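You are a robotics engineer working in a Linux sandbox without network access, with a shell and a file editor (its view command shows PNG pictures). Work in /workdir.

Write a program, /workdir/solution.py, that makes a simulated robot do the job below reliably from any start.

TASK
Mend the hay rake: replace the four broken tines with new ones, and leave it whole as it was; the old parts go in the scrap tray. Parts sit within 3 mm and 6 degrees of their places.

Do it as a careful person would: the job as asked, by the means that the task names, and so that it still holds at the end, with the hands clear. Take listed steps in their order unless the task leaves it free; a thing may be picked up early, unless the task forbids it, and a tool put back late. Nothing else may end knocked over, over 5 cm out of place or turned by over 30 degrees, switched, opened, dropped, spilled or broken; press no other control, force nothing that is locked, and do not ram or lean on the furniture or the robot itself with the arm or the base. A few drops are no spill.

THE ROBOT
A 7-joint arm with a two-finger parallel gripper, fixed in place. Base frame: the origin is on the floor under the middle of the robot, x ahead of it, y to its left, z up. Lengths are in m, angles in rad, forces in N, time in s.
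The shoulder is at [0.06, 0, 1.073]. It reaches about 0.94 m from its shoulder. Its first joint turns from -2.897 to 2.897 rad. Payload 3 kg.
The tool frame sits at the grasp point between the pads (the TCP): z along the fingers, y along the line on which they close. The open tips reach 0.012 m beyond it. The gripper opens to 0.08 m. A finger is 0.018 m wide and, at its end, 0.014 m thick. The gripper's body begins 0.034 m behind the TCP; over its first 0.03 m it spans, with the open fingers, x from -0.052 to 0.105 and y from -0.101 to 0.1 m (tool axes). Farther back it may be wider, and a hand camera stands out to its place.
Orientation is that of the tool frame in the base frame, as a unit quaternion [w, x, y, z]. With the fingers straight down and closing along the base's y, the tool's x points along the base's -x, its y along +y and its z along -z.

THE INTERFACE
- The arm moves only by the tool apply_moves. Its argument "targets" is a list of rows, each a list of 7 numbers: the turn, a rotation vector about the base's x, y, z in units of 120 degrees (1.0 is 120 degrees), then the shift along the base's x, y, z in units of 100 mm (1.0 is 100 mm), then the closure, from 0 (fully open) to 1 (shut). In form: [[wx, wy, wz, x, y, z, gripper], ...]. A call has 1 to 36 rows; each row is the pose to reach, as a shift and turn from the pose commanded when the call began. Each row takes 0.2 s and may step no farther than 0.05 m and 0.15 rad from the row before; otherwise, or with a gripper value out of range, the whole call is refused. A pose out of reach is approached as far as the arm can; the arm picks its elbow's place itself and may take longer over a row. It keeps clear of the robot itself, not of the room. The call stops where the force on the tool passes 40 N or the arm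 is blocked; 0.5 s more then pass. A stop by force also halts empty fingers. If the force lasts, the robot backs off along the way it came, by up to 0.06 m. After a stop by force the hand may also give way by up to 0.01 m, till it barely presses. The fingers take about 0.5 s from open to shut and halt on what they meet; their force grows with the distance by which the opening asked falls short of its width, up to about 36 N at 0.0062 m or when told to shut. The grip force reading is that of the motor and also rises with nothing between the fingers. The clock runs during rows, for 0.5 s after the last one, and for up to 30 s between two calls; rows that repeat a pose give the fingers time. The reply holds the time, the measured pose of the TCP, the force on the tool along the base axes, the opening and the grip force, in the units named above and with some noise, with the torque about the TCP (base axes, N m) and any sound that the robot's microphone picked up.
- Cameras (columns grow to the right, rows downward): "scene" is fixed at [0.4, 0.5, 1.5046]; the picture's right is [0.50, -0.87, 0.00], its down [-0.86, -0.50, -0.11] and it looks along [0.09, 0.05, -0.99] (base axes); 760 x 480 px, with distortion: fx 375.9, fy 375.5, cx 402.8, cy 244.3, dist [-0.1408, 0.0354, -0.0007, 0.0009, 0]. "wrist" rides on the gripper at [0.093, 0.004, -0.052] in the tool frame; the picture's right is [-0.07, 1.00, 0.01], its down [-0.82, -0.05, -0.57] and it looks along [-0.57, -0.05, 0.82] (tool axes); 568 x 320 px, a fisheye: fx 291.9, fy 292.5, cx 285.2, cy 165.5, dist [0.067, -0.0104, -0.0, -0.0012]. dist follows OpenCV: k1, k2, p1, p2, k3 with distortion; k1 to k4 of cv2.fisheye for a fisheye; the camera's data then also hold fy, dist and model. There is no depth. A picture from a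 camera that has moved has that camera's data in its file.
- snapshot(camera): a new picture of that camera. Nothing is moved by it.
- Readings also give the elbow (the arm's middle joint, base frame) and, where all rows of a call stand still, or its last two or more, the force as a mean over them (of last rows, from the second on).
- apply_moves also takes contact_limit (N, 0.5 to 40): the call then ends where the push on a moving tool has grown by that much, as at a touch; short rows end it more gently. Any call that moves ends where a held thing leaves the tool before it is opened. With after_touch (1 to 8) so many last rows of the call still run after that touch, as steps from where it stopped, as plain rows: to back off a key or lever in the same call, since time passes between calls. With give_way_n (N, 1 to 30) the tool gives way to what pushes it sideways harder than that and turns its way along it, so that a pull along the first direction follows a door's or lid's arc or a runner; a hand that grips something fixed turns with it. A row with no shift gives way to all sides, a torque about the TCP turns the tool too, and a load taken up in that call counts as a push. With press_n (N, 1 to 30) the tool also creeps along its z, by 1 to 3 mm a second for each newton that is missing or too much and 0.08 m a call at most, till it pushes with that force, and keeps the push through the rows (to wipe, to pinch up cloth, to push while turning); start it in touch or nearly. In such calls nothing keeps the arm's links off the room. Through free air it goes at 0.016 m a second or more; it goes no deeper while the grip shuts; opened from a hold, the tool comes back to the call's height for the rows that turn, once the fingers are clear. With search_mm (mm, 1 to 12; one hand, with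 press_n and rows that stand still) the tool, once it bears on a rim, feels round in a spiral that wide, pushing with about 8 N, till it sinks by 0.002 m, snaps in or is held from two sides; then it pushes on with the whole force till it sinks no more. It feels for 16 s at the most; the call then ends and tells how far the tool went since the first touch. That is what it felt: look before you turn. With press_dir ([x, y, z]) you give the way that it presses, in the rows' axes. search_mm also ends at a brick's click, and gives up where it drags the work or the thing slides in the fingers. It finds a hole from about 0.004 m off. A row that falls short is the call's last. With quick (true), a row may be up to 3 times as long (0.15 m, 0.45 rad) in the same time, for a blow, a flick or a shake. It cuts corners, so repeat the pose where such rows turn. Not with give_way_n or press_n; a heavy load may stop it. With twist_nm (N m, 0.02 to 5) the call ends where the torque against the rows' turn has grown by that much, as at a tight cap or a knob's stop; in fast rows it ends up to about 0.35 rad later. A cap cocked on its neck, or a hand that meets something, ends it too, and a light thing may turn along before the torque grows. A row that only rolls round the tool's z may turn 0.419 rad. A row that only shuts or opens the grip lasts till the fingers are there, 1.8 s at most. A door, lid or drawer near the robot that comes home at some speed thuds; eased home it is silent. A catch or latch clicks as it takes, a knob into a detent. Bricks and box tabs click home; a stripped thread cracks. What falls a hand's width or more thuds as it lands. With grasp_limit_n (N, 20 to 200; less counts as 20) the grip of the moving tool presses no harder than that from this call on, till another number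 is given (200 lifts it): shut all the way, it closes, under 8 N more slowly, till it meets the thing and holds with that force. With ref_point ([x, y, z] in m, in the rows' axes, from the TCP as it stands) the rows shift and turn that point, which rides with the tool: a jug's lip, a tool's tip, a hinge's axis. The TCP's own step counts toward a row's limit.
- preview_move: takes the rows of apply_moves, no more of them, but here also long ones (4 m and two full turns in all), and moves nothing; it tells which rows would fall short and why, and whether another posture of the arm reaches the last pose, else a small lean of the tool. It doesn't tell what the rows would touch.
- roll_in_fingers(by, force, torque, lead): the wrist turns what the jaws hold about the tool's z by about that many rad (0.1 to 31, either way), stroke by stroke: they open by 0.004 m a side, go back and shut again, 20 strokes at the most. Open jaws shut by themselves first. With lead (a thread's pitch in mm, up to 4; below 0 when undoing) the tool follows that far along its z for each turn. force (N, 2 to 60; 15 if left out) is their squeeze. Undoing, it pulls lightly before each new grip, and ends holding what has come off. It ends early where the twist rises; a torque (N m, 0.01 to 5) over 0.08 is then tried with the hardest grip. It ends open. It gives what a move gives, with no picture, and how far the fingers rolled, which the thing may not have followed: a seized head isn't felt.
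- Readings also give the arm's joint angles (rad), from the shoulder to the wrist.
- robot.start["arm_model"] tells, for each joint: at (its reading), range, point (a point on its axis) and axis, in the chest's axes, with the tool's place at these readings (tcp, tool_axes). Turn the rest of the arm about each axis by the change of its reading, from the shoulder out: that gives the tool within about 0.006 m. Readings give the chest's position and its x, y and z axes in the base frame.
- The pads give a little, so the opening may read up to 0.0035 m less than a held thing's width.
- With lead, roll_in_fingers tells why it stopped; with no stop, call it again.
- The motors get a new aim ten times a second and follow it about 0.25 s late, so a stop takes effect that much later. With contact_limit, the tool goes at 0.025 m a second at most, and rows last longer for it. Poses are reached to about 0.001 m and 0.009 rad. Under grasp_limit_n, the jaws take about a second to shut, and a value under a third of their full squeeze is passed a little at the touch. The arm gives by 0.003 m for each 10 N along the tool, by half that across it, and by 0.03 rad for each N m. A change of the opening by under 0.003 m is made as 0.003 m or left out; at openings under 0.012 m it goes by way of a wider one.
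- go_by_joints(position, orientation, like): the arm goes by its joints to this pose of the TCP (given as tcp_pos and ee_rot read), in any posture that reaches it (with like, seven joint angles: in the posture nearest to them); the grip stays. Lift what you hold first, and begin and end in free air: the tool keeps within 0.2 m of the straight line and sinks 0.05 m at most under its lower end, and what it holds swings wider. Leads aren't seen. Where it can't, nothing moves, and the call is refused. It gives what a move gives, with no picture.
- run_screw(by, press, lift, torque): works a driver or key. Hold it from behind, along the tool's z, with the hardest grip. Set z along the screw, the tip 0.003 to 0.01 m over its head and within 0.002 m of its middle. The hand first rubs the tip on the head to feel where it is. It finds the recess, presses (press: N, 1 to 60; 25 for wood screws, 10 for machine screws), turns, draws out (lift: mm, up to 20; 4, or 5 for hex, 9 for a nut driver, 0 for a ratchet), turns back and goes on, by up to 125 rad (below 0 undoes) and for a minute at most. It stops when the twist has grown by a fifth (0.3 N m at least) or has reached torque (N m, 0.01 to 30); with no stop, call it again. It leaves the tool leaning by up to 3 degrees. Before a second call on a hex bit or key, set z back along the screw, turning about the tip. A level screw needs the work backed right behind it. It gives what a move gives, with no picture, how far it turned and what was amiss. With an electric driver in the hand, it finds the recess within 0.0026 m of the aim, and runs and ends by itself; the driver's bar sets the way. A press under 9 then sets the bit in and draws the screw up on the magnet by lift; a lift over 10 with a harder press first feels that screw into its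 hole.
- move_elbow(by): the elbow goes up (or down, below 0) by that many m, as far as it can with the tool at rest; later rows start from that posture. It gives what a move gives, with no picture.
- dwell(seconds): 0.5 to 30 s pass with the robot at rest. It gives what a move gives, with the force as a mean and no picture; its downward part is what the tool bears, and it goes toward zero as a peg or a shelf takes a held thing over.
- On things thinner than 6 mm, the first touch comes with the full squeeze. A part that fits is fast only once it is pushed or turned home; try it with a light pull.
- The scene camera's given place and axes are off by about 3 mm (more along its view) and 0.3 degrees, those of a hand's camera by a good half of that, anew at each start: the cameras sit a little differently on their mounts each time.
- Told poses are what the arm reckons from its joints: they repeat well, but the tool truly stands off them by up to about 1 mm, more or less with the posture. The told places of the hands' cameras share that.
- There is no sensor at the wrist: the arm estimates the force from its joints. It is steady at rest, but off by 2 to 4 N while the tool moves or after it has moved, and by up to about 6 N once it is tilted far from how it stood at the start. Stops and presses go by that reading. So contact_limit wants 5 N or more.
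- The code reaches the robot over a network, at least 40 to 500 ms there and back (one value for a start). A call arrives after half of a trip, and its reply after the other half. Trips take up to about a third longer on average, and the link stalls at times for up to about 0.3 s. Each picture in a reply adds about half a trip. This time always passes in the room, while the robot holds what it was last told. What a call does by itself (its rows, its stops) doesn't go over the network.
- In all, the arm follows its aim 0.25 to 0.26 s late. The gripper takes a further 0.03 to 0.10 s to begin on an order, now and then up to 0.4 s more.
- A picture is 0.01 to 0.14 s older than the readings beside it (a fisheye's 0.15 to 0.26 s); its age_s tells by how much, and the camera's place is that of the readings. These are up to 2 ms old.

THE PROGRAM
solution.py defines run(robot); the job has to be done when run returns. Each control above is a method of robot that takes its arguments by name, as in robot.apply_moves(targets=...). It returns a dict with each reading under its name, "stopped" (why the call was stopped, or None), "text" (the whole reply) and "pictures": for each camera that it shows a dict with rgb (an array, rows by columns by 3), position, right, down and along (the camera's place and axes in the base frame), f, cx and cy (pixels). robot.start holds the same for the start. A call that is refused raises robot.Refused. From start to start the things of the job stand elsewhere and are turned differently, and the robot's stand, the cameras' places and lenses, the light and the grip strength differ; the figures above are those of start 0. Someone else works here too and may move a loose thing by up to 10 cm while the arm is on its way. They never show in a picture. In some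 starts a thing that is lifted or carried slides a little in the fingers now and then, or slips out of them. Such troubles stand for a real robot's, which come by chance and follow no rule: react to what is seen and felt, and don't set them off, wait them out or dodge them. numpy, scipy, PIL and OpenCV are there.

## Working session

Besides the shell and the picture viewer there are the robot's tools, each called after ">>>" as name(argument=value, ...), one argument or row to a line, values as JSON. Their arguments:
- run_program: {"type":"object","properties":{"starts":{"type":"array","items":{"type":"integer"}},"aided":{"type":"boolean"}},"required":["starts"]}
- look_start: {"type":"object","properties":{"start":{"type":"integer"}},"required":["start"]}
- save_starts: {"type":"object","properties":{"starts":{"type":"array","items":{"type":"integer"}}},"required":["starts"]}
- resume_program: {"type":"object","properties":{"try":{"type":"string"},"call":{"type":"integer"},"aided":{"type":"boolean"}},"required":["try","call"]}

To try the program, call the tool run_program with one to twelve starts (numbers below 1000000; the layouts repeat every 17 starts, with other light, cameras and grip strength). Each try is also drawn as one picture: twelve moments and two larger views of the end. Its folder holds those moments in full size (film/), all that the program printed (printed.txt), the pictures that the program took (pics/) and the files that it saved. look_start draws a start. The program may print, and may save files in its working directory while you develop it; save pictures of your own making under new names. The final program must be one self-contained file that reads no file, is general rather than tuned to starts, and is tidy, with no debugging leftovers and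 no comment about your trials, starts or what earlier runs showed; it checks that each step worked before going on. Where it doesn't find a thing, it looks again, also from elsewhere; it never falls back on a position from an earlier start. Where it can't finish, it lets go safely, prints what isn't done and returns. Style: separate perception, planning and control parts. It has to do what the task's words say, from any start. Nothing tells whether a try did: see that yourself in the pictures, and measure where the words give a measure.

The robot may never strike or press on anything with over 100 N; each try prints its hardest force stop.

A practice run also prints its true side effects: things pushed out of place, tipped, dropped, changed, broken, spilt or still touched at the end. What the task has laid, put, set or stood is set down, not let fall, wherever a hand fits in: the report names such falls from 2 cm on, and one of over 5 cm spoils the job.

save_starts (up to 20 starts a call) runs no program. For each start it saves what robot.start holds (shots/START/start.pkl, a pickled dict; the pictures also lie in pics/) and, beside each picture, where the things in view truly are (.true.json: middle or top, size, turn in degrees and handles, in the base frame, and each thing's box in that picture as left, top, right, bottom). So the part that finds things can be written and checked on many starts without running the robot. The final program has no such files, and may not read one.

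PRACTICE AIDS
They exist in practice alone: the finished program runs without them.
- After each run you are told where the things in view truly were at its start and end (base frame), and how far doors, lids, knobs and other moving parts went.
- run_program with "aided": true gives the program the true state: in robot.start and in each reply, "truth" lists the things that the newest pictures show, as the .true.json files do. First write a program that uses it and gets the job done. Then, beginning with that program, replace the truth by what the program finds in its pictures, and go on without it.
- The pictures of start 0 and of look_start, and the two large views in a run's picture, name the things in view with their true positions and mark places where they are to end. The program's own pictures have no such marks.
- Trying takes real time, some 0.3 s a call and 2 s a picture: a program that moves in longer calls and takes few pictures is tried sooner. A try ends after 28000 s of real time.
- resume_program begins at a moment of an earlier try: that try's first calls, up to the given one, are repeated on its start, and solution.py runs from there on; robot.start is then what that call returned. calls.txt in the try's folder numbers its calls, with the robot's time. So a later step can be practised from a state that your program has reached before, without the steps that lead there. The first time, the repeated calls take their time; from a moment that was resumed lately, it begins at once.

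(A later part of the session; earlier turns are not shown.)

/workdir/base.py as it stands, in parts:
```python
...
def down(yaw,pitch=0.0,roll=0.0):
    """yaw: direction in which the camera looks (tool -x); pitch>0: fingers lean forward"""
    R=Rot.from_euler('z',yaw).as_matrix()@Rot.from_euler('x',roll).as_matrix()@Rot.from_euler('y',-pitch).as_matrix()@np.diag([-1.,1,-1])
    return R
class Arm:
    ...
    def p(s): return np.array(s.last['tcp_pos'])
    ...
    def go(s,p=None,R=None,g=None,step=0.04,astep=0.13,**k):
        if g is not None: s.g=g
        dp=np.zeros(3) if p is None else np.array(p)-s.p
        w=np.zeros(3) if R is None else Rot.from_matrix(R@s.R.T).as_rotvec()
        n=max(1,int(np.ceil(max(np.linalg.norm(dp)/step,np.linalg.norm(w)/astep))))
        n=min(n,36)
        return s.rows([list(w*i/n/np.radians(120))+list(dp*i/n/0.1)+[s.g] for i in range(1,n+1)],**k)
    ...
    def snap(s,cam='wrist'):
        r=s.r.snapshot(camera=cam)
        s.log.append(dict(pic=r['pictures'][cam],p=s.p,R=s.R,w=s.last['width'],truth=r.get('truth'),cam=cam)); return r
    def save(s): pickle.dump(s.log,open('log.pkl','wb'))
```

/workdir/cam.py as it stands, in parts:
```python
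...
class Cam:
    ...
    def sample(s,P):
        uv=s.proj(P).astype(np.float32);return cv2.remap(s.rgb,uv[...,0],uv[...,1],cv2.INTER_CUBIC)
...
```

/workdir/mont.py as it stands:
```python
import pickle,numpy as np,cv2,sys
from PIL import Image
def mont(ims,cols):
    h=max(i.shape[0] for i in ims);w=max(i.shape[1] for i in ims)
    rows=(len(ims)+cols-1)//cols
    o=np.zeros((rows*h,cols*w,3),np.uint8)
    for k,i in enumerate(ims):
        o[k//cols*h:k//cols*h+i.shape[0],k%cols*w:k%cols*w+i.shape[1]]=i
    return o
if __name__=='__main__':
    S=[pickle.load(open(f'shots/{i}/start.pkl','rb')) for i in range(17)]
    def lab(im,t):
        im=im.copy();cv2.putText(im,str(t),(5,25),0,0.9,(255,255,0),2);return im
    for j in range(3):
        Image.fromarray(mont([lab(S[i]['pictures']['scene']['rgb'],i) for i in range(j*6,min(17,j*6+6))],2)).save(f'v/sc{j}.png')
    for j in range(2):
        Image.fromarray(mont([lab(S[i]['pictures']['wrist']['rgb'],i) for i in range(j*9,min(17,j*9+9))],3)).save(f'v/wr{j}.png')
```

>>> run_program(
  starts=[3],
  aided=true,
)

```text
start 3: the program ran to its end; ended at 74 s after 65 calls; force stops 0; side effects: hr tine2 is still touched; picture: runs/007_start3/film.png
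truly, at the start (base frame, m): tine middle [0.189, 0.732, 0.814], turned -46.0 degrees; tine middle [0.364, 0.332, 0.801], turned -88.0 degrees; tine middle [0.243, 0.677, 0.814], turned -46.0 degrees; tine middle [0.27, 0.649, 0.814], turned -46.0 degrees; tine middle [0.383, 0.295, 0.801], turned 42.0 degrees; tine middle [0.401, 0.257, 0.801], turned -37.0 degrees; tine middle [0.351, 0.565, 0.814], turned -46.0 degrees; tine middle [0.378, 0.537, 0.814], turned -46.0 degrees; tine middle [0.405, 0.51, 0.814], turned -46.0 degrees; tine middle [0.419, 0.22, 0.801], turned 18.0 degrees; tine middle [0.459, 0.454, 0.814], turned -46.0 degrees; tine middle [0.486, 0.426, 0.814], turned -46.0 degrees; broken tine middle [0.216, 0.705, 0.795], turned -46.0 degrees; broken tine middle [0.297, 0.621, 0.795], turned -46.0 degrees; broken tine middle [0.324, 0.593, 0.795], turned -46.0 degrees; broken tine middle [0.432, 0.482, 0.795], turned -46.0 degrees
truly, at the end (base frame, m): tine middle [0.189, 0.732, 0.814], turned -46.0 degrees; tine middle [0.364, 0.332, 0.851], turned -88.0 degrees; tine middle [0.243, 0.677, 0.814], turned -46.0 degrees; tine middle [0.27, 0.649, 0.814], turned -46.0 degrees; tine middle [0.383, 0.294, 0.801], turned 42.0 degrees; tine middle [0.401, 0.257, 0.801], turned -37.0 degrees; tine middle [0.351, 0.565, 0.814], turned -46.0 degrees; tine middle [0.378, 0.537, 0.814], turned -46.0 degrees; tine middle [0.405, 0.51, 0.814], turned -46.0 degrees; tine middle [0.419, 0.22, 0.801], turned 18.0 degrees; tine middle [0.459, 0.454, 0.814], turned -46.0 degrees; tine middle [0.486, 0.426, 0.814], turned -46.0 degrees; broken tine middle [0.216, 0.705, 0.795], turned -46.0 degrees; broken tine middle [0.297, 0.621, 0.795], turned -46.0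 degrees; broken tine middle [0.324, 0.593, 0.795], turned -46.0 degrees; broken tine middle [0.432, 0.482, 0.795], turned -40.0 degrees
pre 0 0 [-0.4  0.5  0.8] F [ 1.   0.1 -0.5] rot [-0.003 -0.     0.006] 0.0259 None None
  shut [-0.2 -0.   0.6] F [ 0.5 -1.9 -0.7] rot [-0.001  0.001  0.007] 0.0114 None None
  give [-0.3  0.1  0.6] F [ 0.8 -0.9 -0.3] rot [-0.001  0.001  0.007] 0.0114 None None
pre 0 0.0015 [ 2.  -0.4 -0.2] F [-0.3 -0.7 -0.7] rot [-0.003 -0.    -0.001] 0.0254 None None
  shut [ 1.9 -0.2 -0.2] F [ 0.2 -0.3 -0.9] rot [-0.001  0.001  0.007] 0.0114 None None
  give [ 1.9 -0.2 -0.2] F [ 0.3  0.  -0.9] rot [-0.003 -0.     0.007] 0.0114 None None
pre 0 0.003 [2.9 0.  1.1] F [1.2 0.  0. ] rot [-0.003 -0.    -0.001] 0.0254 None None
  shut [3.4 0.1 1.1] F [ 0.3 -0.9 -0.1] rot [-0.003 -0.    -0.001] 0.0114 None None
  give [ 3.4 -0.   1. ] F [ 0.2 -1.4 -0.3] rot [-0.003 -0.    -0.   ] 0.0114 None None
pre 0 -0.0015 [-1.1  1.2  0.1] F [ 0.6 -1.6 -1.5] rot [ 0.    -0.003 -0.   ] 0.0254 None None
  shut [-1.2  0.1  0.5] F [ 1.2 -4.7 -1.8] rot [ 0.007 -0.001  0.001] 0.0114 None None
  give [-1.2 -0.   0.6] F [ 1.5 -2.6 -1.7] rot [ 0.004  0.002 -0.   ] 0.0114 None None
pre 0 -0.003 [-3.2 -0.4  0.5] F [-0.1 -0.4 -0.4] rot [0.005 0.003 0.007] 0.0254 None None
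  shut [-3.3 -0.1  0.2] F [-0.3  0.7 -0.8] rot [0.006 0.003 0.008] 0.0113 None None
  give [-3.3 -0.1  0.2] F [-0.6  1.  -1.1] rot [0.003 0.003 0.008] 0.0113 None None
pre 0 0.0045 [ 4.1 -0.4 -0.1] F [ 0.6 -1.3 -1. ] rot [0.002 0.009 0.006] 0.0253 None None
  shut [ 4.3 -0.1  0.2] F [ 0.  -0.2 -1.2] rot [0.002 0.009 0.007] 0.0113 None None
  give [ 4.3 -0.1  0.2] F [-0.1 -0.  -1.3] rot [0.002 0.009 0.007] 0.0113 None None
pre 1 0.002 [0.7 1.8 0.4] F [ 0.6 -0.6 -0.6] rot [-0.003 -0.003 -0.003] 0.0253 None None
  shut [0.7 0.4 0.3] F [ 1.6 -4.4 -0.8] rot [0.008 0.    0.008] 0.0113 None None
  give [0.7 0.2 0.3] F [ 1.9 -0.  -0.4] rot [0.006 0.    0.007] 0.0113 None None
pre 1 -0.002 [ 0.2 -2.6  0.2] F [-1.2 -0.1 -0.5] rot [-0.003 -0.006 -0.003] 0.0253 None None
  shut [-0.2 -0.2  0.3] F [-0.1  3.5 -1.6] rot [-0.005 -0.006 -0.003] 0.0113 None None
  give [-0.1 -0.1  0.3] F [-1.3 -0.5 -0.3] rot [-0.003 -0.006 -0.001] 0.0113 None None
new [ 3.3  0.1 -0.1] F [ 1.1 -0.3 -0.1] rot [-0.008  0.004  0.003] 0.0253 None None
shut [ 3.4 -0.  -0.2] F [ 1.1  0.1 -0.9] rot [-0.006 -0.005  0.003] 0.0104 None None
up [  3.5   0.3 -50.1] F [1.5 0.2 1.5] rot [-0.006 -0.002  0.002] 0.0104 None None
[0.363  0.3286 0.8711] [{'name': 'tine', 'centre': [0.364, 0.332, 0.851], 'size': [0.011, 0.011, 0.098], 'yaw': -88.0, 'tilt': 0, 'foot_top_z': [0.802, 0.9]}]
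```

```bash
cd /workdir; cat > e6.py <<'E'
def run(robot):
    a=Arm(robot)
    T=robot.start['truth']
    br=sorted([t for t in T if t['name']=='broken tine'],key=lambda t:t['centre'][0])
    foot=br[0]['foot_top_z'][0]
    rk=np.array(sorted([t['centre'] for t in T if 'tine' in t['name'] and abs(t['foot_top_z'][0]-foot)<0.002]));rk[:,2]=0
    new=np.array(sorted([t['centre'] for t in T if t['name']=='tine' and abs(t['foot_top_z'][0]-foot)>0.005]))
    k=np.polyfit(np.arange(12),rk,1);seat=lambda i:k[1]+k[0]*i
    sc=np.linalg.norm(k[0])/0.04;u=k[0]/np.linalg.norm(k[0]); n=np.array([-u[1],u[0],0]);Z=np.array([0,0,1.])
    yaw=np.arctan2(n[1],n[0]); tip=foot+0.1005*sc
    D=lambda y:np.array([np.cos(y),np.sin(y),0])
    def look(p,R,tag):
        a.go(p,R);a.go();a.snap();a.log[-1]['tag']=tag
    a.go(np.array([*a.p[:2],1.15]))
    for az in np.radians([15,45,75]):
        look(D(az)*0.64+1.16*Z,down(az,-0.4),'survey')
    for s,dy in ((2,-50),(2,50),(5.5,0),(9,-50),(9,50)):
        y=yaw+np.radians(dy)
        P=seat(s)+Z*(tip+0.06)-0.045*D(y)
        if s==2 and dy<0: a.go(P+0.1*Z-0.05*n,down(y))
        look(P,down(y),'rake')
    d=new[3]-new[0];yb=np.arctan2(d[1],d[0])+np.pi/2;c=new.mean(0);c[2]=tip+0.05
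    for dy in (45,0,-45):
        y=yb+np.radians(dy);look(c-0.045*D(y),down(y),'block')
    c=new[1].copy();c[2]=tip+0.015
    for dy in (-45,45):
        y=yb+np.radians(dy);look(c-0.0*D(y),down(y),'tine')
    a.log[0]['T']=T
    a.save()
E
cat base.py e6.py > solution.py
```

```text
(no output)
```

>>> run_program(
  starts=[0,1,2,4,5,6,8,9,10,11,13,16],
  aided=true,
)

```text
start 0: the program ran to its end; ended at 49 s after 41 calls; force stops 0; side effects: none; picture: runs/008_start0/film.png
truly, at the start (base frame, m): tine middle [0.437, 0.743, 0.807], turned -54.0 degrees; tine middle [0.531, 0.344, 0.794], turned 27.0 degrees; tine middle [0.484, 0.679, 0.807], turned -54.0 degrees; tine middle [0.507, 0.647, 0.807], turned -54.0 degrees; tine middle [0.568, 0.324, 0.794], turned 33.0 degrees; tine middle [0.605, 0.303, 0.794], turned 0.0 degrees; tine middle [0.578, 0.55, 0.807], turned -54.0 degrees; tine middle [0.602, 0.518, 0.807], turned -54.0 degrees; tine middle [0.625, 0.486, 0.807], turned -54.0 degrees; tine middle [0.642, 0.282, 0.794], turned -30.0 degrees; tine middle [0.673, 0.422, 0.807], turned -54.0 degrees; tine middle [0.696, 0.39, 0.807], turned -54.0 degrees; broken tine middle [0.46, 0.711, 0.788], turned -54.0 degrees; broken tine middle [0.531, 0.615, 0.788], turned -54.0 degrees; broken tine middle [0.555, 0.582, 0.788], turned -54.0 degrees; broken tine middle [0.649, 0.454, 0.788], turned -54.0 degrees
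truly, at the end (base frame, m): tine middle [0.437, 0.743, 0.807], turned -54.0 degrees; tine middle [0.531, 0.344, 0.794], turned 27.0 degrees; tine middle [0.484, 0.679, 0.807], turned -54.0 degrees; tine middle [0.507, 0.647, 0.807], turned -54.0 degrees; tine middle [0.568, 0.324, 0.794], turned 33.0 degrees; tine middle [0.605, 0.303, 0.794], turned 0.0 degrees; tine middle [0.578, 0.55, 0.807], turned -54.0 degrees; tine middle [0.602, 0.518, 0.807], turned -54.0 degrees; tine middle [0.625, 0.486, 0.807], turned -54.0 degrees; tine middle [0.642, 0.282, 0.794], turned -30.0 degrees; tine middle [0.673, 0.422, 0.807], turned -54.0 degrees; tine middle [0.696, 0.39, 0.807], turned -54.0 degrees; broken tine middle [0.46, 0.711, 0.788], turned -54.0 degrees; broken tine middle [0.531, 0.615, 0.788], turned -54.0 degrees; broken tine middle [0.555, 0.582, 0.788], turned -54.0 degrees; broken tine middle [0.649, 0.454, 0.788], turned -54.0 degrees

start 1: the program ran to its end; ended at 53 s after 41 calls; force stops 0; side effects: none; picture: runs/008_start1/film.png
truly, at the start (base frame, m): tine middle [0.215, 0.76, 0.819], turned -45.0 degrees; tine middle [0.437, 0.373, 0.805], turned 41.0 degrees; tine middle [0.27, 0.704, 0.819], turned -45.0 degrees; tine middle [0.297, 0.676, 0.819], turned -45.0 degrees; tine middle [0.473, 0.352, 0.805], turned 126.0 degrees; tine middle [0.509, 0.33, 0.805], turned 83.0 degrees; tine middle [0.38, 0.592, 0.819], turned -45.0 degrees; tine middle [0.407, 0.565, 0.819], turned -45.0 degrees; tine middle [0.435, 0.537, 0.819], turned -45.0 degrees; tine middle [0.545, 0.309, 0.805], turned -177.0 degrees; tine middle [0.49, 0.481, 0.819], turned -45.0 degrees; tine middle [0.517, 0.453, 0.819], turned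 -45.0 degrees; broken tine middle [0.242, 0.732, 0.8], turned -45.0 degrees; broken tine middle [0.325, 0.648, 0.8], turned -45.0 degrees; broken tine middle [0.352, 0.62, 0.8], turned -45.0 degrees; broken tine middle [0.462, 0.509, 0.8], turned -45.0 degrees
truly, at the end (base frame, m): tine middle [0.215, 0.76, 0.819], turned -45.0 degrees; tine middle [0.437, 0.373, 0.805], turned 41.0 degrees; tine middle [0.27, 0.704, 0.819], turned -45.0 degrees; tine middle [0.297, 0.676, 0.819], turned -45.0 degrees; tine middle [0.473, 0.352, 0.805], turned 126.0 degrees; tine middle [0.509, 0.33, 0.805], turned 83.0 degrees; tine middle [0.38, 0.592, 0.819], turned -45.0 degrees; tine middle [0.407, 0.565, 0.819], turned -45.0 degrees; tine middle [0.435, 0.537, 0.819], turned -45.0 degrees; tine middle [0.545, 0.309, 0.805], turned -177.0 degrees; tine middle [0.49, 0.481, 0.819], turned -45.0 degrees; tine middle [0.517, 0.453, 0.819], turned -45.0 degrees; broken tine middle [0.242, 0.732, 0.8], turned -45.0 degrees; broken tine middle [0.325, 0.648, 0.8], turned -45.0 degrees; broken tine middle [0.352, 0.62, 0.8], turned -45.0 degrees; broken tine middle [0.462, 0.509, 0.8], turned -45.0 degrees

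start 2: the program ran to its end; ended at 56 s after 41 calls; force stops 0; side effects: none; picture: runs/008_start2/film.png
truly, at the start (base frame, m): tine middle [0.395, 0.677, 0.823], turned -59.0 degrees; tine middle [0.438, 0.321, 0.81], turned 130.0 degrees; tine middle [0.437, 0.606, 0.823], turned -59.0 degrees; tine middle [0.459, 0.57, 0.823], turned -59.0 degrees; tine middle [0.456, 0.28, 0.81], turned -156.0 degrees; tine middle [0.474, 0.24, 0.81], turned 10.0 degrees; tine middle [0.522, 0.464, 0.823], turned -59.0 degrees; tine middle [0.543, 0.428, 0.823], turned -59.0 degrees; tine middle [0.564, 0.393, 0.823], turned -59.0 degrees; tine middle [0.492, 0.199, 0.81], turned -57.0 degrees; tine middle [0.607, 0.322, 0.823], turned -59.0 degrees; tine middle [0.628, 0.286, 0.823], turned -59.0 degrees; broken tine middle [0.416, 0.642, 0.803], turned -59.0 degrees; broken tine middle [0.48, 0.535, 0.803], turned -59.0 degrees; broken tine middle [0.501, 0.499, 0.803], turned -59.0 degrees; broken tine middle [0.586, 0.357, 0.803], turned -59.0 degrees
truly, at the end (base frame, m): tine middle [0.395, 0.677, 0.823], turned -59.0 degrees; tine middle [0.438, 0.321, 0.81], turned 130.0 degrees; tine middle [0.437, 0.606, 0.823], turned -59.0 degrees; tine middle [0.459, 0.57, 0.823], turned -59.0 degrees; tine middle [0.456, 0.28, 0.81], turned -156.0 degrees; tine middle [0.474, 0.24, 0.81], turned 10.0 degrees; tine middle [0.522, 0.464, 0.823], turned -59.0 degrees; tine middle [0.543, 0.428, 0.823], turned -59.0 degrees; tine middle [0.564, 0.393, 0.823], turned -59.0 degrees; tine middle [0.492, 0.199, 0.81], turned -57.0 degrees; tine middle [0.607, 0.322, 0.823], turned -59.0 degrees; tine middle [0.628, 0.286, 0.823], turned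 -59.0 degrees; broken tine middle [0.416, 0.642, 0.803], turned -59.0 degrees; broken tine middle [0.48, 0.535, 0.803], turned -59.0 degrees; broken tine middle [0.501, 0.499, 0.803], turned -59.0 degrees; broken tine middle [0.586, 0.357, 0.803], turned -59.0 degrees

start 4: the program ran to its end; ended at 59 s after 41 calls; force stops 0; side effects: none; picture: runs/008_start4/film.png
truly, at the start (base frame, m): tine middle [0.317, 0.79, 0.807], turned -51.0 degrees; tine middle [0.446, 0.432, 0.794], turned -152.0 degrees; tine middle [0.368, 0.727, 0.807], turned -51.0 degrees; tine middle [0.393, 0.696, 0.807], turned -51.0 degrees; tine middle [0.459, 0.39, 0.794], turned 2.0 degrees; tine middle [0.471, 0.349, 0.794], turned 172.0 degrees; tine middle [0.469, 0.601, 0.807], turned -51.0 degrees; tine middle [0.494, 0.57, 0.807], turned -51.0 degrees; tine middle [0.519, 0.538, 0.807], turned -51.0 degrees; tine middle [0.483, 0.308, 0.794], turned -128.0 degrees; tine middle [0.569, 0.475, 0.807], turned -51.0 degrees; tine middle [0.595, 0.444, 0.807], turned -51.0 degrees; broken tine middle [0.343, 0.759, 0.788], turned -51.0 degrees; broken tine middle [0.418, 0.664, 0.788], turned -51.0 degrees; broken tine middle [0.443, 0.633, 0.788], turned -51.0 degrees; broken tine middle [0.544, 0.507, 0.788], turned -51.0 degrees
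truly, at the end (base frame, m): tine middle [0.317, 0.79, 0.807], turned -51.0 degrees; tine middle [0.446, 0.432, 0.794], turned -152.0 degrees; tine middle [0.368, 0.727, 0.807], turned -51.0 degrees; tine middle [0.393, 0.696, 0.807], turned -51.0 degrees; tine middle [0.459, 0.39, 0.794], turned 2.0 degrees; tine middle [0.471, 0.349, 0.794], turned 172.0 degrees; tine middle [0.469, 0.601, 0.807], turned -51.0 degrees; tine middle [0.494, 0.57, 0.807], turned -51.0 degrees; tine middle [0.519, 0.538, 0.807], turned -51.0 degrees; tine middle [0.483, 0.308, 0.794], turned -128.0 degrees; tine middle [0.569, 0.475, 0.807], turned -51.0 degrees; tine middle [0.595, 0.444, 0.807], turned -51.0 degrees; broken tine middle [0.343, 0.759, 0.788], turned -51.0 degrees; broken tine middle [0.418, 0.664, 0.788], turned -51.0 degrees; broken tine middle [0.443, 0.633, 0.788], turned -51.0 degrees; broken tine middle [0.544, 0.507, 0.788], turned -51.0 degrees

start 5: the program ran to its end; ended at 50 s after 41 calls; force stops 0; side effects: none; picture: runs/008_start5/film.png
truly, at the start (base frame, m): tine middle [0.328, 0.79, 0.808], turned -43.0 degrees; tine middle [0.508, 0.395, 0.795], turned 150.0 degrees; tine middle [0.385, 0.737, 0.808], turned -43.0 degrees; tine middle [0.414, 0.711, 0.808], turned -43.0 degrees; tine middle [0.543, 0.372, 0.795], turned 71.0 degrees; tine middle [0.578, 0.349, 0.795], turned 96.0 degrees; tine middle [0.5, 0.631, 0.808], turned -43.0 degrees; tine middle [0.528, 0.605, 0.808], turned -43.0 degrees; tine middle [0.557, 0.578, 0.808], turned -43.0 degrees; tine middle [0.613, 0.326, 0.795], turned 13.0 degrees; tine middle [0.614, 0.525, 0.808], turned -43.0 degrees; tine middle [0.643, 0.499, 0.808],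 turned -43.0 degrees; broken tine middle [0.357, 0.764, 0.789], turned -43.0 degrees; broken tine middle [0.443, 0.684, 0.789], turned -43.0 degrees; broken tine middle [0.471, 0.658, 0.789], turned -43.0 degrees; broken tine middle [0.586, 0.552, 0.789], turned -43.0 degrees
truly, at the end (base frame, m): tine middle [0.328, 0.79, 0.808], turned -43.0 degrees; tine middle [0.508, 0.395, 0.795], turned 150.0 degrees; tine middle [0.385, 0.737, 0.808], turned -43.0 degrees; tine middle [0.414, 0.711, 0.808], turned -43.0 degrees; tine middle [0.543, 0.372, 0.795], turned 71.0 degrees; tine middle [0.578, 0.349, 0.795], turned 96.0 degrees; tine middle [0.5, 0.631, 0.808], turned -43.0 degrees; tine middle [0.528, 0.605, 0.808], turned -43.0 degrees; tine middle [0.557, 0.578, 0.808], turned -43.0 degrees; tine middle [0.613, 0.326, 0.795], turned 13.0 degrees; tine middle [0.614, 0.525, 0.808], turned -43.0 degrees; tine middle [0.643, 0.499, 0.808], turned -43.0 degrees; broken tine middle [0.357, 0.764, 0.789], turned -43.0 degrees; broken tine middle [0.443, 0.684, 0.789], turned -43.0 degrees; broken tine middle [0.471, 0.658, 0.789], turned -43.0 degrees; broken tine middle [0.586, 0.552, 0.789], turned -43.0 degrees

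start 6: the program ran to its end; ended at 59 s after 41 calls; force stops 0; side effects: none; picture: runs/008_start6/film.png
truly, at the start (base frame, m): tine middle [0.418, 0.745, 0.808], turned -59.0 degrees; tine middle [0.497, 0.257, 0.794], turned -121.0 degrees; tine middle [0.46, 0.674, 0.808], turned -59.0 degrees; tine middle [0.482, 0.638, 0.808], turned -59.0 degrees; tine middle [0.521, 0.219, 0.794], turned 124.0 degrees; tine middle [0.545, 0.182, 0.794], turned -74.0 degrees; tine middle [0.545, 0.531, 0.808], turned -59.0 degrees; tine middle [0.566, 0.495, 0.808], turned -59.0 degrees; tine middle [0.587, 0.459, 0.808], turned -59.0 degrees; tine middle [0.569, 0.144, 0.794], turned 100.0 degrees; tine middle [0.63, 0.387, 0.808], turned -59.0 degrees; tine middle [0.651, 0.352, 0.808], turned -59.0 degrees; broken tine middle [0.439, 0.709, 0.788], turned -59.0 degrees; broken tine middle [0.503, 0.602, 0.788], turned -59.0 degrees; broken tine middle [0.524, 0.566, 0.788], turned -59.0 degrees; broken tine middle [0.608, 0.423, 0.788], turned -59.0 degrees
truly, at the end (base frame, m): tine middle [0.418, 0.745, 0.808], turned -59.0 degrees; tine middle [0.497, 0.257, 0.794], turned -121.0 degrees; tine middle [0.46, 0.674, 0.808], turned -59.0 degrees; tine middle [0.482, 0.638, 0.808], turned -59.0 degrees; tine middle [0.521, 0.219, 0.794], turned 124.0 degrees; tine middle [0.545, 0.182, 0.794], turned -74.0 degrees; tine middle [0.545, 0.531, 0.808], turned -59.0 degrees; tine middle [0.566, 0.495, 0.808], turned -59.0 degrees; tine middle [0.587, 0.459, 0.808], turned -59.0 degrees; tine middle [0.569, 0.144, 0.794], turned 100.0 degrees; tine middle [0.63, 0.387, 0.808], turned -59.0 degrees; tine middle [0.651, 0.352, 0.808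], turned -59.0 degrees; broken tine middle [0.439, 0.709, 0.788], turned -59.0 degrees; broken tine middle [0.503, 0.602, 0.788], turned -59.0 degrees; broken tine middle [0.524, 0.566, 0.788], turned -59.0 degrees; broken tine middle [0.608, 0.423, 0.788], turned -59.0 degrees

start 8: the program ran to its end; ended at 46 s after 41 calls; force stops 0; side effects: none; picture: runs/008_start8/film.png
truly, at the start (base frame, m): tine middle [0.492, 0.626, 0.817], turned -58.0 degrees; tine middle [0.545, 0.205, 0.804], turned 178.0 degrees; tine middle [0.534, 0.56, 0.817], turned -58.0 degrees; tine middle [0.555, 0.526, 0.817], turned -58.0 degrees; tine middle [0.583, 0.187, 0.804], turned -180.0 degrees; tine middle [0.621, 0.169, 0.804], turned 152.0 degrees; tine middle [0.618, 0.427, 0.817], turned -58.0 degrees; tine middle [0.639, 0.394, 0.817], turned -58.0 degrees; tine middle [0.66, 0.361, 0.817], turned -58.0 degrees; tine middle [0.659, 0.151, 0.804], turned -54.0 degrees; tine middle [0.702, 0.295, 0.817], turned -58.0 degrees; tine middle [0.723, 0.262, 0.817], turned -58.0 degrees; broken tine middle [0.513, 0.593, 0.798], turned -58.0 degrees; broken tine middle [0.576, 0.493, 0.798], turned -58.0 degrees; broken tine middle [0.597, 0.46, 0.798], turned -58.0 degrees; broken tine middle [0.681, 0.328, 0.798], turned -58.0 degrees
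truly, at the end (base frame, m): tine middle [0.492, 0.626, 0.817], turned -58.0 degrees; tine middle [0.545, 0.205, 0.804], turned 178.0 degrees; tine middle [0.534, 0.56, 0.817], turned -58.0 degrees; tine middle [0.555, 0.526, 0.817], turned -58.0 degrees; tine middle [0.583, 0.187, 0.804], turned -180.0 degrees; tine middle [0.621, 0.169, 0.804], turned 152.0 degrees; tine middle [0.618, 0.427, 0.817], turned -58.0 degrees; tine middle [0.639, 0.394, 0.817], turned -58.0 degrees; tine middle [0.66, 0.361, 0.817], turned -58.0 degrees; tine middle [0.659, 0.151, 0.804], turned -54.0 degrees; tine middle [0.702, 0.295, 0.817], turned -58.0 degrees; tine middle [0.723, 0.262, 0.817], turned -58.0 degrees; broken tine middle [0.513, 0.593, 0.798], turned -58.0 degrees; broken tine middle [0.576, 0.493, 0.798], turned -58.0 degrees; broken tine middle [0.597, 0.46, 0.798], turned -58.0 degrees; broken tine middle [0.681, 0.328, 0.798], turned -58.0 degrees

start 9: the program ran to its end; ended at 55 s after 41 calls; force stops 0; side effects: none; picture: runs/008_start9/film.png
truly, at the start (base frame, m): tine middle [0.212, 0.687, 0.8], turned -38.0 degrees; tine middle [0.4, 0.28, 0.787], turned 51.0 degrees; tine middle [0.274, 0.639, 0.8], turned -38.0 degrees; tine middle [0.305, 0.615, 0.8], turned -38.0 degrees; tine middle [0.44, 0.293, 0.787], turned -3.0 degrees; tine middle [0.479, 0.307, 0.787], turned 150.0 degrees; tine middle [0.398, 0.544, 0.8], turned -38.0 degrees; tine middle [0.429, 0.52, 0.8], turned -38.0 degrees; tine middle [0.46, 0.496, 0.8], turned -38.0 degrees; tine middle [0.519, 0.32, 0.787], turned 101.0 degrees; tine middle [0.521, 0.449, 0.8], turned -38.0 degrees; tine middle [0.552, 0.425, 0.8], turned -38.0 degrees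; broken tine middle [0.243, 0.663, 0.781], turned -38.0 degrees; broken tine middle [0.336, 0.592, 0.781], turned -38.0 degrees; broken tine middle [0.367, 0.568, 0.781], turned -38.0 degrees; broken tine middle [0.491, 0.473, 0.781], turned -38.0 degrees
truly, at the end (base frame, m): tine middle [0.212, 0.687, 0.8], turned -38.0 degrees; tine middle [0.4, 0.28, 0.787], turned 51.0 degrees; tine middle [0.274, 0.639, 0.8], turned -38.0 degrees; tine middle [0.305, 0.615, 0.8], turned -38.0 degrees; tine middle [0.44, 0.293, 0.787], turned -3.0 degrees; tine middle [0.479, 0.307, 0.787], turned 150.0 degrees; tine middle [0.398, 0.544, 0.8], turned -38.0 degrees; tine middle [0.429, 0.52, 0.8], turned -38.0 degrees; tine middle [0.46, 0.496, 0.8], turned -38.0 degrees; tine middle [0.519, 0.32, 0.787], turned 101.0 degrees; tine middle [0.521, 0.449, 0.8], turned -38.0 degrees; tine middle [0.552, 0.425, 0.8], turned -38.0 degrees; broken tine middle [0.243, 0.663, 0.781], turned -38.0 degrees; broken tine middle [0.336, 0.592, 0.781], turned -38.0 degrees; broken tine middle [0.367, 0.568, 0.781], turned -38.0 degrees; broken tine middle [0.491, 0.473, 0.781], turned -38.0 degrees

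start 10: the program ran to its end; ended at 44 s after 41 calls; force stops 0; side effects: none; picture: runs/008_start10/film.png
truly, at the start (base frame, m): tine middle [0.512, 0.618, 0.812], turned -58.0 degrees; tine middle [0.62, 0.235, 0.798], turned 174.0 degrees; tine middle [0.555, 0.549, 0.812], turned -58.0 degrees; tine middle [0.577, 0.514, 0.812], turned -58.0 degrees; tine middle [0.652, 0.205, 0.798], turned 161.0 degrees; tine middle [0.684, 0.176, 0.798], turned 8.0 degrees; tine middle [0.641, 0.41, 0.812], turned -58.0 degrees; tine middle [0.662, 0.376, 0.812], turned -58.0 degrees; tine middle [0.684, 0.341, 0.812], turned -58.0 degrees; tine middle [0.716, 0.146, 0.798], turned 35.0 degrees; tine middle [0.727, 0.272, 0.812], turned -58.0 degrees; tine middle [0.748, 0.237, 0.812], turned -58.0 degrees; broken tine middle [0.534, 0.583, 0.792], turned -58.0 degrees; broken tine middle [0.598, 0.479, 0.792], turned -58.0 degrees; broken tine middle [0.62, 0.445, 0.792], turned -58.0 degrees; broken tine middle [0.705, 0.306, 0.792], turned -58.0 degrees
truly, at the end (base frame, m): tine middle [0.512, 0.618, 0.812], turned -58.0 degrees; tine middle [0.62, 0.235, 0.798], turned 174.0 degrees; tine middle [0.555, 0.549, 0.812], turned -58.0 degrees; tine middle [0.577, 0.514, 0.812], turned -58.0 degrees; tine middle [0.652, 0.205, 0.798], turned 161.0 degrees; tine middle [0.684, 0.176, 0.798], turned 8.0 degrees; tine middle [0.641, 0.41, 0.812], turned -58.0 degrees; tine middle [0.662, 0.376, 0.812], turned -58.0 degrees; tine middle [0.684, 0.341, 0.812], turned -58.0 degrees; tine middle [0.716, 0.146, 0.798], turned 35.0 degrees; tine middle [0.727, 0.272, 0.812], turned -58.0 degrees; tine middle [0.748, 0.237, 0.812], turned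 -58.0 degrees; broken tine middle [0.534, 0.583, 0.792], turned -58.0 degrees; broken tine middle [0.598, 0.479, 0.792], turned -58.0 degrees; broken tine middle [0.62, 0.445, 0.792], turned -58.0 degrees; broken tine middle [0.705, 0.306, 0.792], turned -58.0 degrees

start 11: the program ran to its end; ended at 47 s after 41 calls; force stops 0; side effects: none; picture: runs/008_start11/film.png
truly, at the start (base frame, m): tine middle [0.233, 0.738, 0.813], turned -42.0 degrees; tine middle [0.429, 0.444, 0.8], turned -43.0 degrees; tine middle [0.291, 0.686, 0.813], turned -42.0 degrees; tine middle [0.321, 0.66, 0.813], turned -42.0 degrees; tine middle [0.457, 0.413, 0.8], turned 139.0 degrees; tine middle [0.485, 0.381, 0.8], turned 130.0 degrees; tine middle [0.408, 0.583, 0.813], turned -42.0 degrees; tine middle [0.437, 0.557, 0.813], turned -42.0 degrees; tine middle [0.467, 0.531, 0.813], turned -42.0 degrees; tine middle [0.513, 0.35, 0.8], turned -72.0 degrees; tine middle [0.525, 0.479, 0.813], turned -42.0 degrees; tine middle [0.554, 0.453, 0.813], turned -42.0 degrees; broken tine middle [0.262, 0.712, 0.794], turned -42.0 degrees; broken tine middle [0.35, 0.634, 0.794], turned -42.0 degrees; broken tine middle [0.379, 0.609, 0.794], turned -42.0 degrees; broken tine middle [0.496, 0.505, 0.794], turned -42.0 degrees
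truly, at the end (base frame, m): tine middle [0.233, 0.738, 0.813], turned -42.0 degrees; tine middle [0.429, 0.444, 0.8], turned -43.0 degrees; tine middle [0.291, 0.686, 0.813], turned -42.0 degrees; tine middle [0.321, 0.66, 0.813], turned -42.0 degrees; tine middle [0.457, 0.413, 0.8], turned 139.0 degrees; tine middle [0.485, 0.381, 0.8], turned 130.0 degrees; tine middle [0.408, 0.583, 0.813], turned -42.0 degrees; tine middle [0.437, 0.557, 0.813], turned -42.0 degrees; tine middle [0.467, 0.531, 0.813], turned -42.0 degrees; tine middle [0.513, 0.35, 0.8], turned -72.0 degrees; tine middle [0.525, 0.479, 0.813], turned -42.0 degrees; tine middle [0.554, 0.453, 0.813], turned -42.0 degrees; broken tine middle [0.262, 0.712, 0.794], turned -42.0 degrees; broken tine middle [0.35, 0.634, 0.794], turned -42.0 degrees; broken tine middle [0.379, 0.609, 0.794], turned -42.0 degrees; broken tine middle [0.496, 0.505, 0.794], turned -42.0 degrees

start 13: the program ran to its end; ended at 51 s after 41 calls; force stops 0; side effects: none; picture: runs/008_start13/film.png
truly, at the start (base frame, m): tine middle [0.131, 0.796, 0.814], turned -33.0 degrees; tine middle [0.458, 0.456, 0.8], turned -25.0 degrees; tine middle [0.198, 0.753, 0.814], turned -33.0 degrees; tine middle [0.232, 0.731, 0.814], turned -33.0 degrees; tine middle [0.499, 0.444, 0.8], turned -104.0 degrees; tine middle [0.541, 0.433, 0.8], turned -70.0 degrees; tine middle [0.333, 0.667, 0.814], turned -33.0 degrees; tine middle [0.367, 0.645, 0.814], turned -33.0 degrees; tine middle [0.401, 0.624, 0.814], turned -33.0 degrees; tine middle [0.582, 0.422, 0.8], turned -29.0 degrees; tine middle [0.468, 0.581, 0.814], turned -33.0 degrees; tine middle [0.502, 0.559, 0.814], turned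 -33.0 degrees; broken tine middle [0.164, 0.775, 0.794], turned -33.0 degrees; broken tine middle [0.266, 0.71, 0.794], turned -33.0 degrees; broken tine middle [0.299, 0.688, 0.794], turned -33.0 degrees; broken tine middle [0.434, 0.602, 0.794], turned -33.0 degrees
truly, at the end (base frame, m): tine middle [0.131, 0.796, 0.814], turned -33.0 degrees; tine middle [0.458, 0.456, 0.8], turned -25.0 degrees; tine middle [0.198, 0.753, 0.814], turned -33.0 degrees; tine middle [0.232, 0.731, 0.814], turned -33.0 degrees; tine middle [0.499, 0.444, 0.8], turned -104.0 degrees; tine middle [0.541, 0.433, 0.8], turned -70.0 degrees; tine middle [0.333, 0.667, 0.814], turned -33.0 degrees; tine middle [0.367, 0.645, 0.814], turned -33.0 degrees; tine middle [0.401, 0.624, 0.814], turned -33.0 degrees; tine middle [0.582, 0.422, 0.8], turned -29.0 degrees; tine middle [0.468, 0.581, 0.814], turned -33.0 degrees; tine middle [0.502, 0.559, 0.814], turned -33.0 degrees; broken tine middle [0.164, 0.775, 0.794], turned -33.0 degrees; broken tine middle [0.266, 0.71, 0.794], turned -33.0 degrees; broken tine middle [0.299, 0.688, 0.794], turned -33.0 degrees; broken tine middle [0.434, 0.602, 0.794], turned -33.0 degrees

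start 16: the program ran to its end; ended at 52 s after 41 calls; force stops 0; side effects: none; picture: runs/008_start16/film.png
truly, at the start (base frame, m): tine middle [0.385, 0.604, 0.812], turned -59.0 degrees; tine middle [0.359, 0.229, 0.798], turned 39.0 degrees; tine middle [0.426, 0.537, 0.812], turned -59.0 degrees; tine middle [0.446, 0.503, 0.812], turned -59.0 degrees; tine middle [0.378, 0.192, 0.798], turned -179.0 degrees; tine middle [0.397, 0.154, 0.798], turned -177.0 degrees; tine middle [0.506, 0.403, 0.812], turned -59.0 degrees; tine middle [0.527, 0.369, 0.812], turned -59.0 degrees; tine middle [0.547, 0.336, 0.812], turned -59.0 degrees; tine middle [0.416, 0.117, 0.798], turned 177.0 degrees; tine middle [0.587, 0.269, 0.812], turned -59.0 degrees; tine middle [0.608, 0.235, 0.812], turned -59.0 degrees; broken tine middle [0.405, 0.57, 0.792], turned -59.0 degrees; broken tine middle [0.466, 0.47, 0.792], turned -59.0 degrees; broken tine middle [0.486, 0.436, 0.792], turned -59.0 degrees; broken tine middle [0.567, 0.302, 0.792], turned -59.0 degrees
truly, at the end (base frame, m): tine middle [0.385, 0.604, 0.812], turned -59.0 degrees; tine middle [0.359, 0.229, 0.798], turned 39.0 degrees; tine middle [0.426, 0.537, 0.812], turned -59.0 degrees; tine middle [0.446, 0.503, 0.812], turned -59.0 degrees; tine middle [0.378, 0.192, 0.798], turned -179.0 degrees; tine middle [0.397, 0.154, 0.798], turned -177.0 degrees; tine middle [0.506, 0.403, 0.812], turned -59.0 degrees; tine middle [0.527, 0.369, 0.812], turned -59.0 degrees; tine middle [0.547, 0.336, 0.812], turned -59.0 degrees; tine middle [0.416, 0.117, 0.798], turned 177.0 degrees; tine middle [0.587, 0.269, 0.812], turned -59.0 degrees; tine middle [0.608, 0.235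, 0.812], turned -59.0 degrees; broken tine middle [0.405, 0.57, 0.792], turned -59.0 degrees; broken tine middle [0.466, 0.47, 0.792], turned -59.0 degrees; broken tine middle [0.486, 0.436, 0.792], turned -59.0 degrees; broken tine middle [0.567, 0.302, 0.792], turned -59.0 degrees
```

```bash
cd /workdir; cat > d1.py <<'E'
from cam import *;import pickle
from PIL import Image
from mont import mont
ST=[0,1,2,4,5,6,8,9,10,11,13,16]
ims=[]
for s in ST:
    L=pickle.load(open(f'runs/008_start{s}/log.pkl','rb'))
    C=Cam(L[1]['pic'])
    a,b=np.meshgrid(np.arange(0.5,-0.6,-0.002),np.arange(1.0,0.33,-0.002))
    P=np.stack([(b-a)*.7071,(b+a)*.7071,0*a+0.76],-1)
    im=C.sample(P);cv2.putText(im,str(s),(5,25),0,0.9,(255,255,0),2);ims.append(im)
Image.fromarray(mont(ims,3)).save('v/a.png')
E
python3 d1.py
```

```text
(no output)
```

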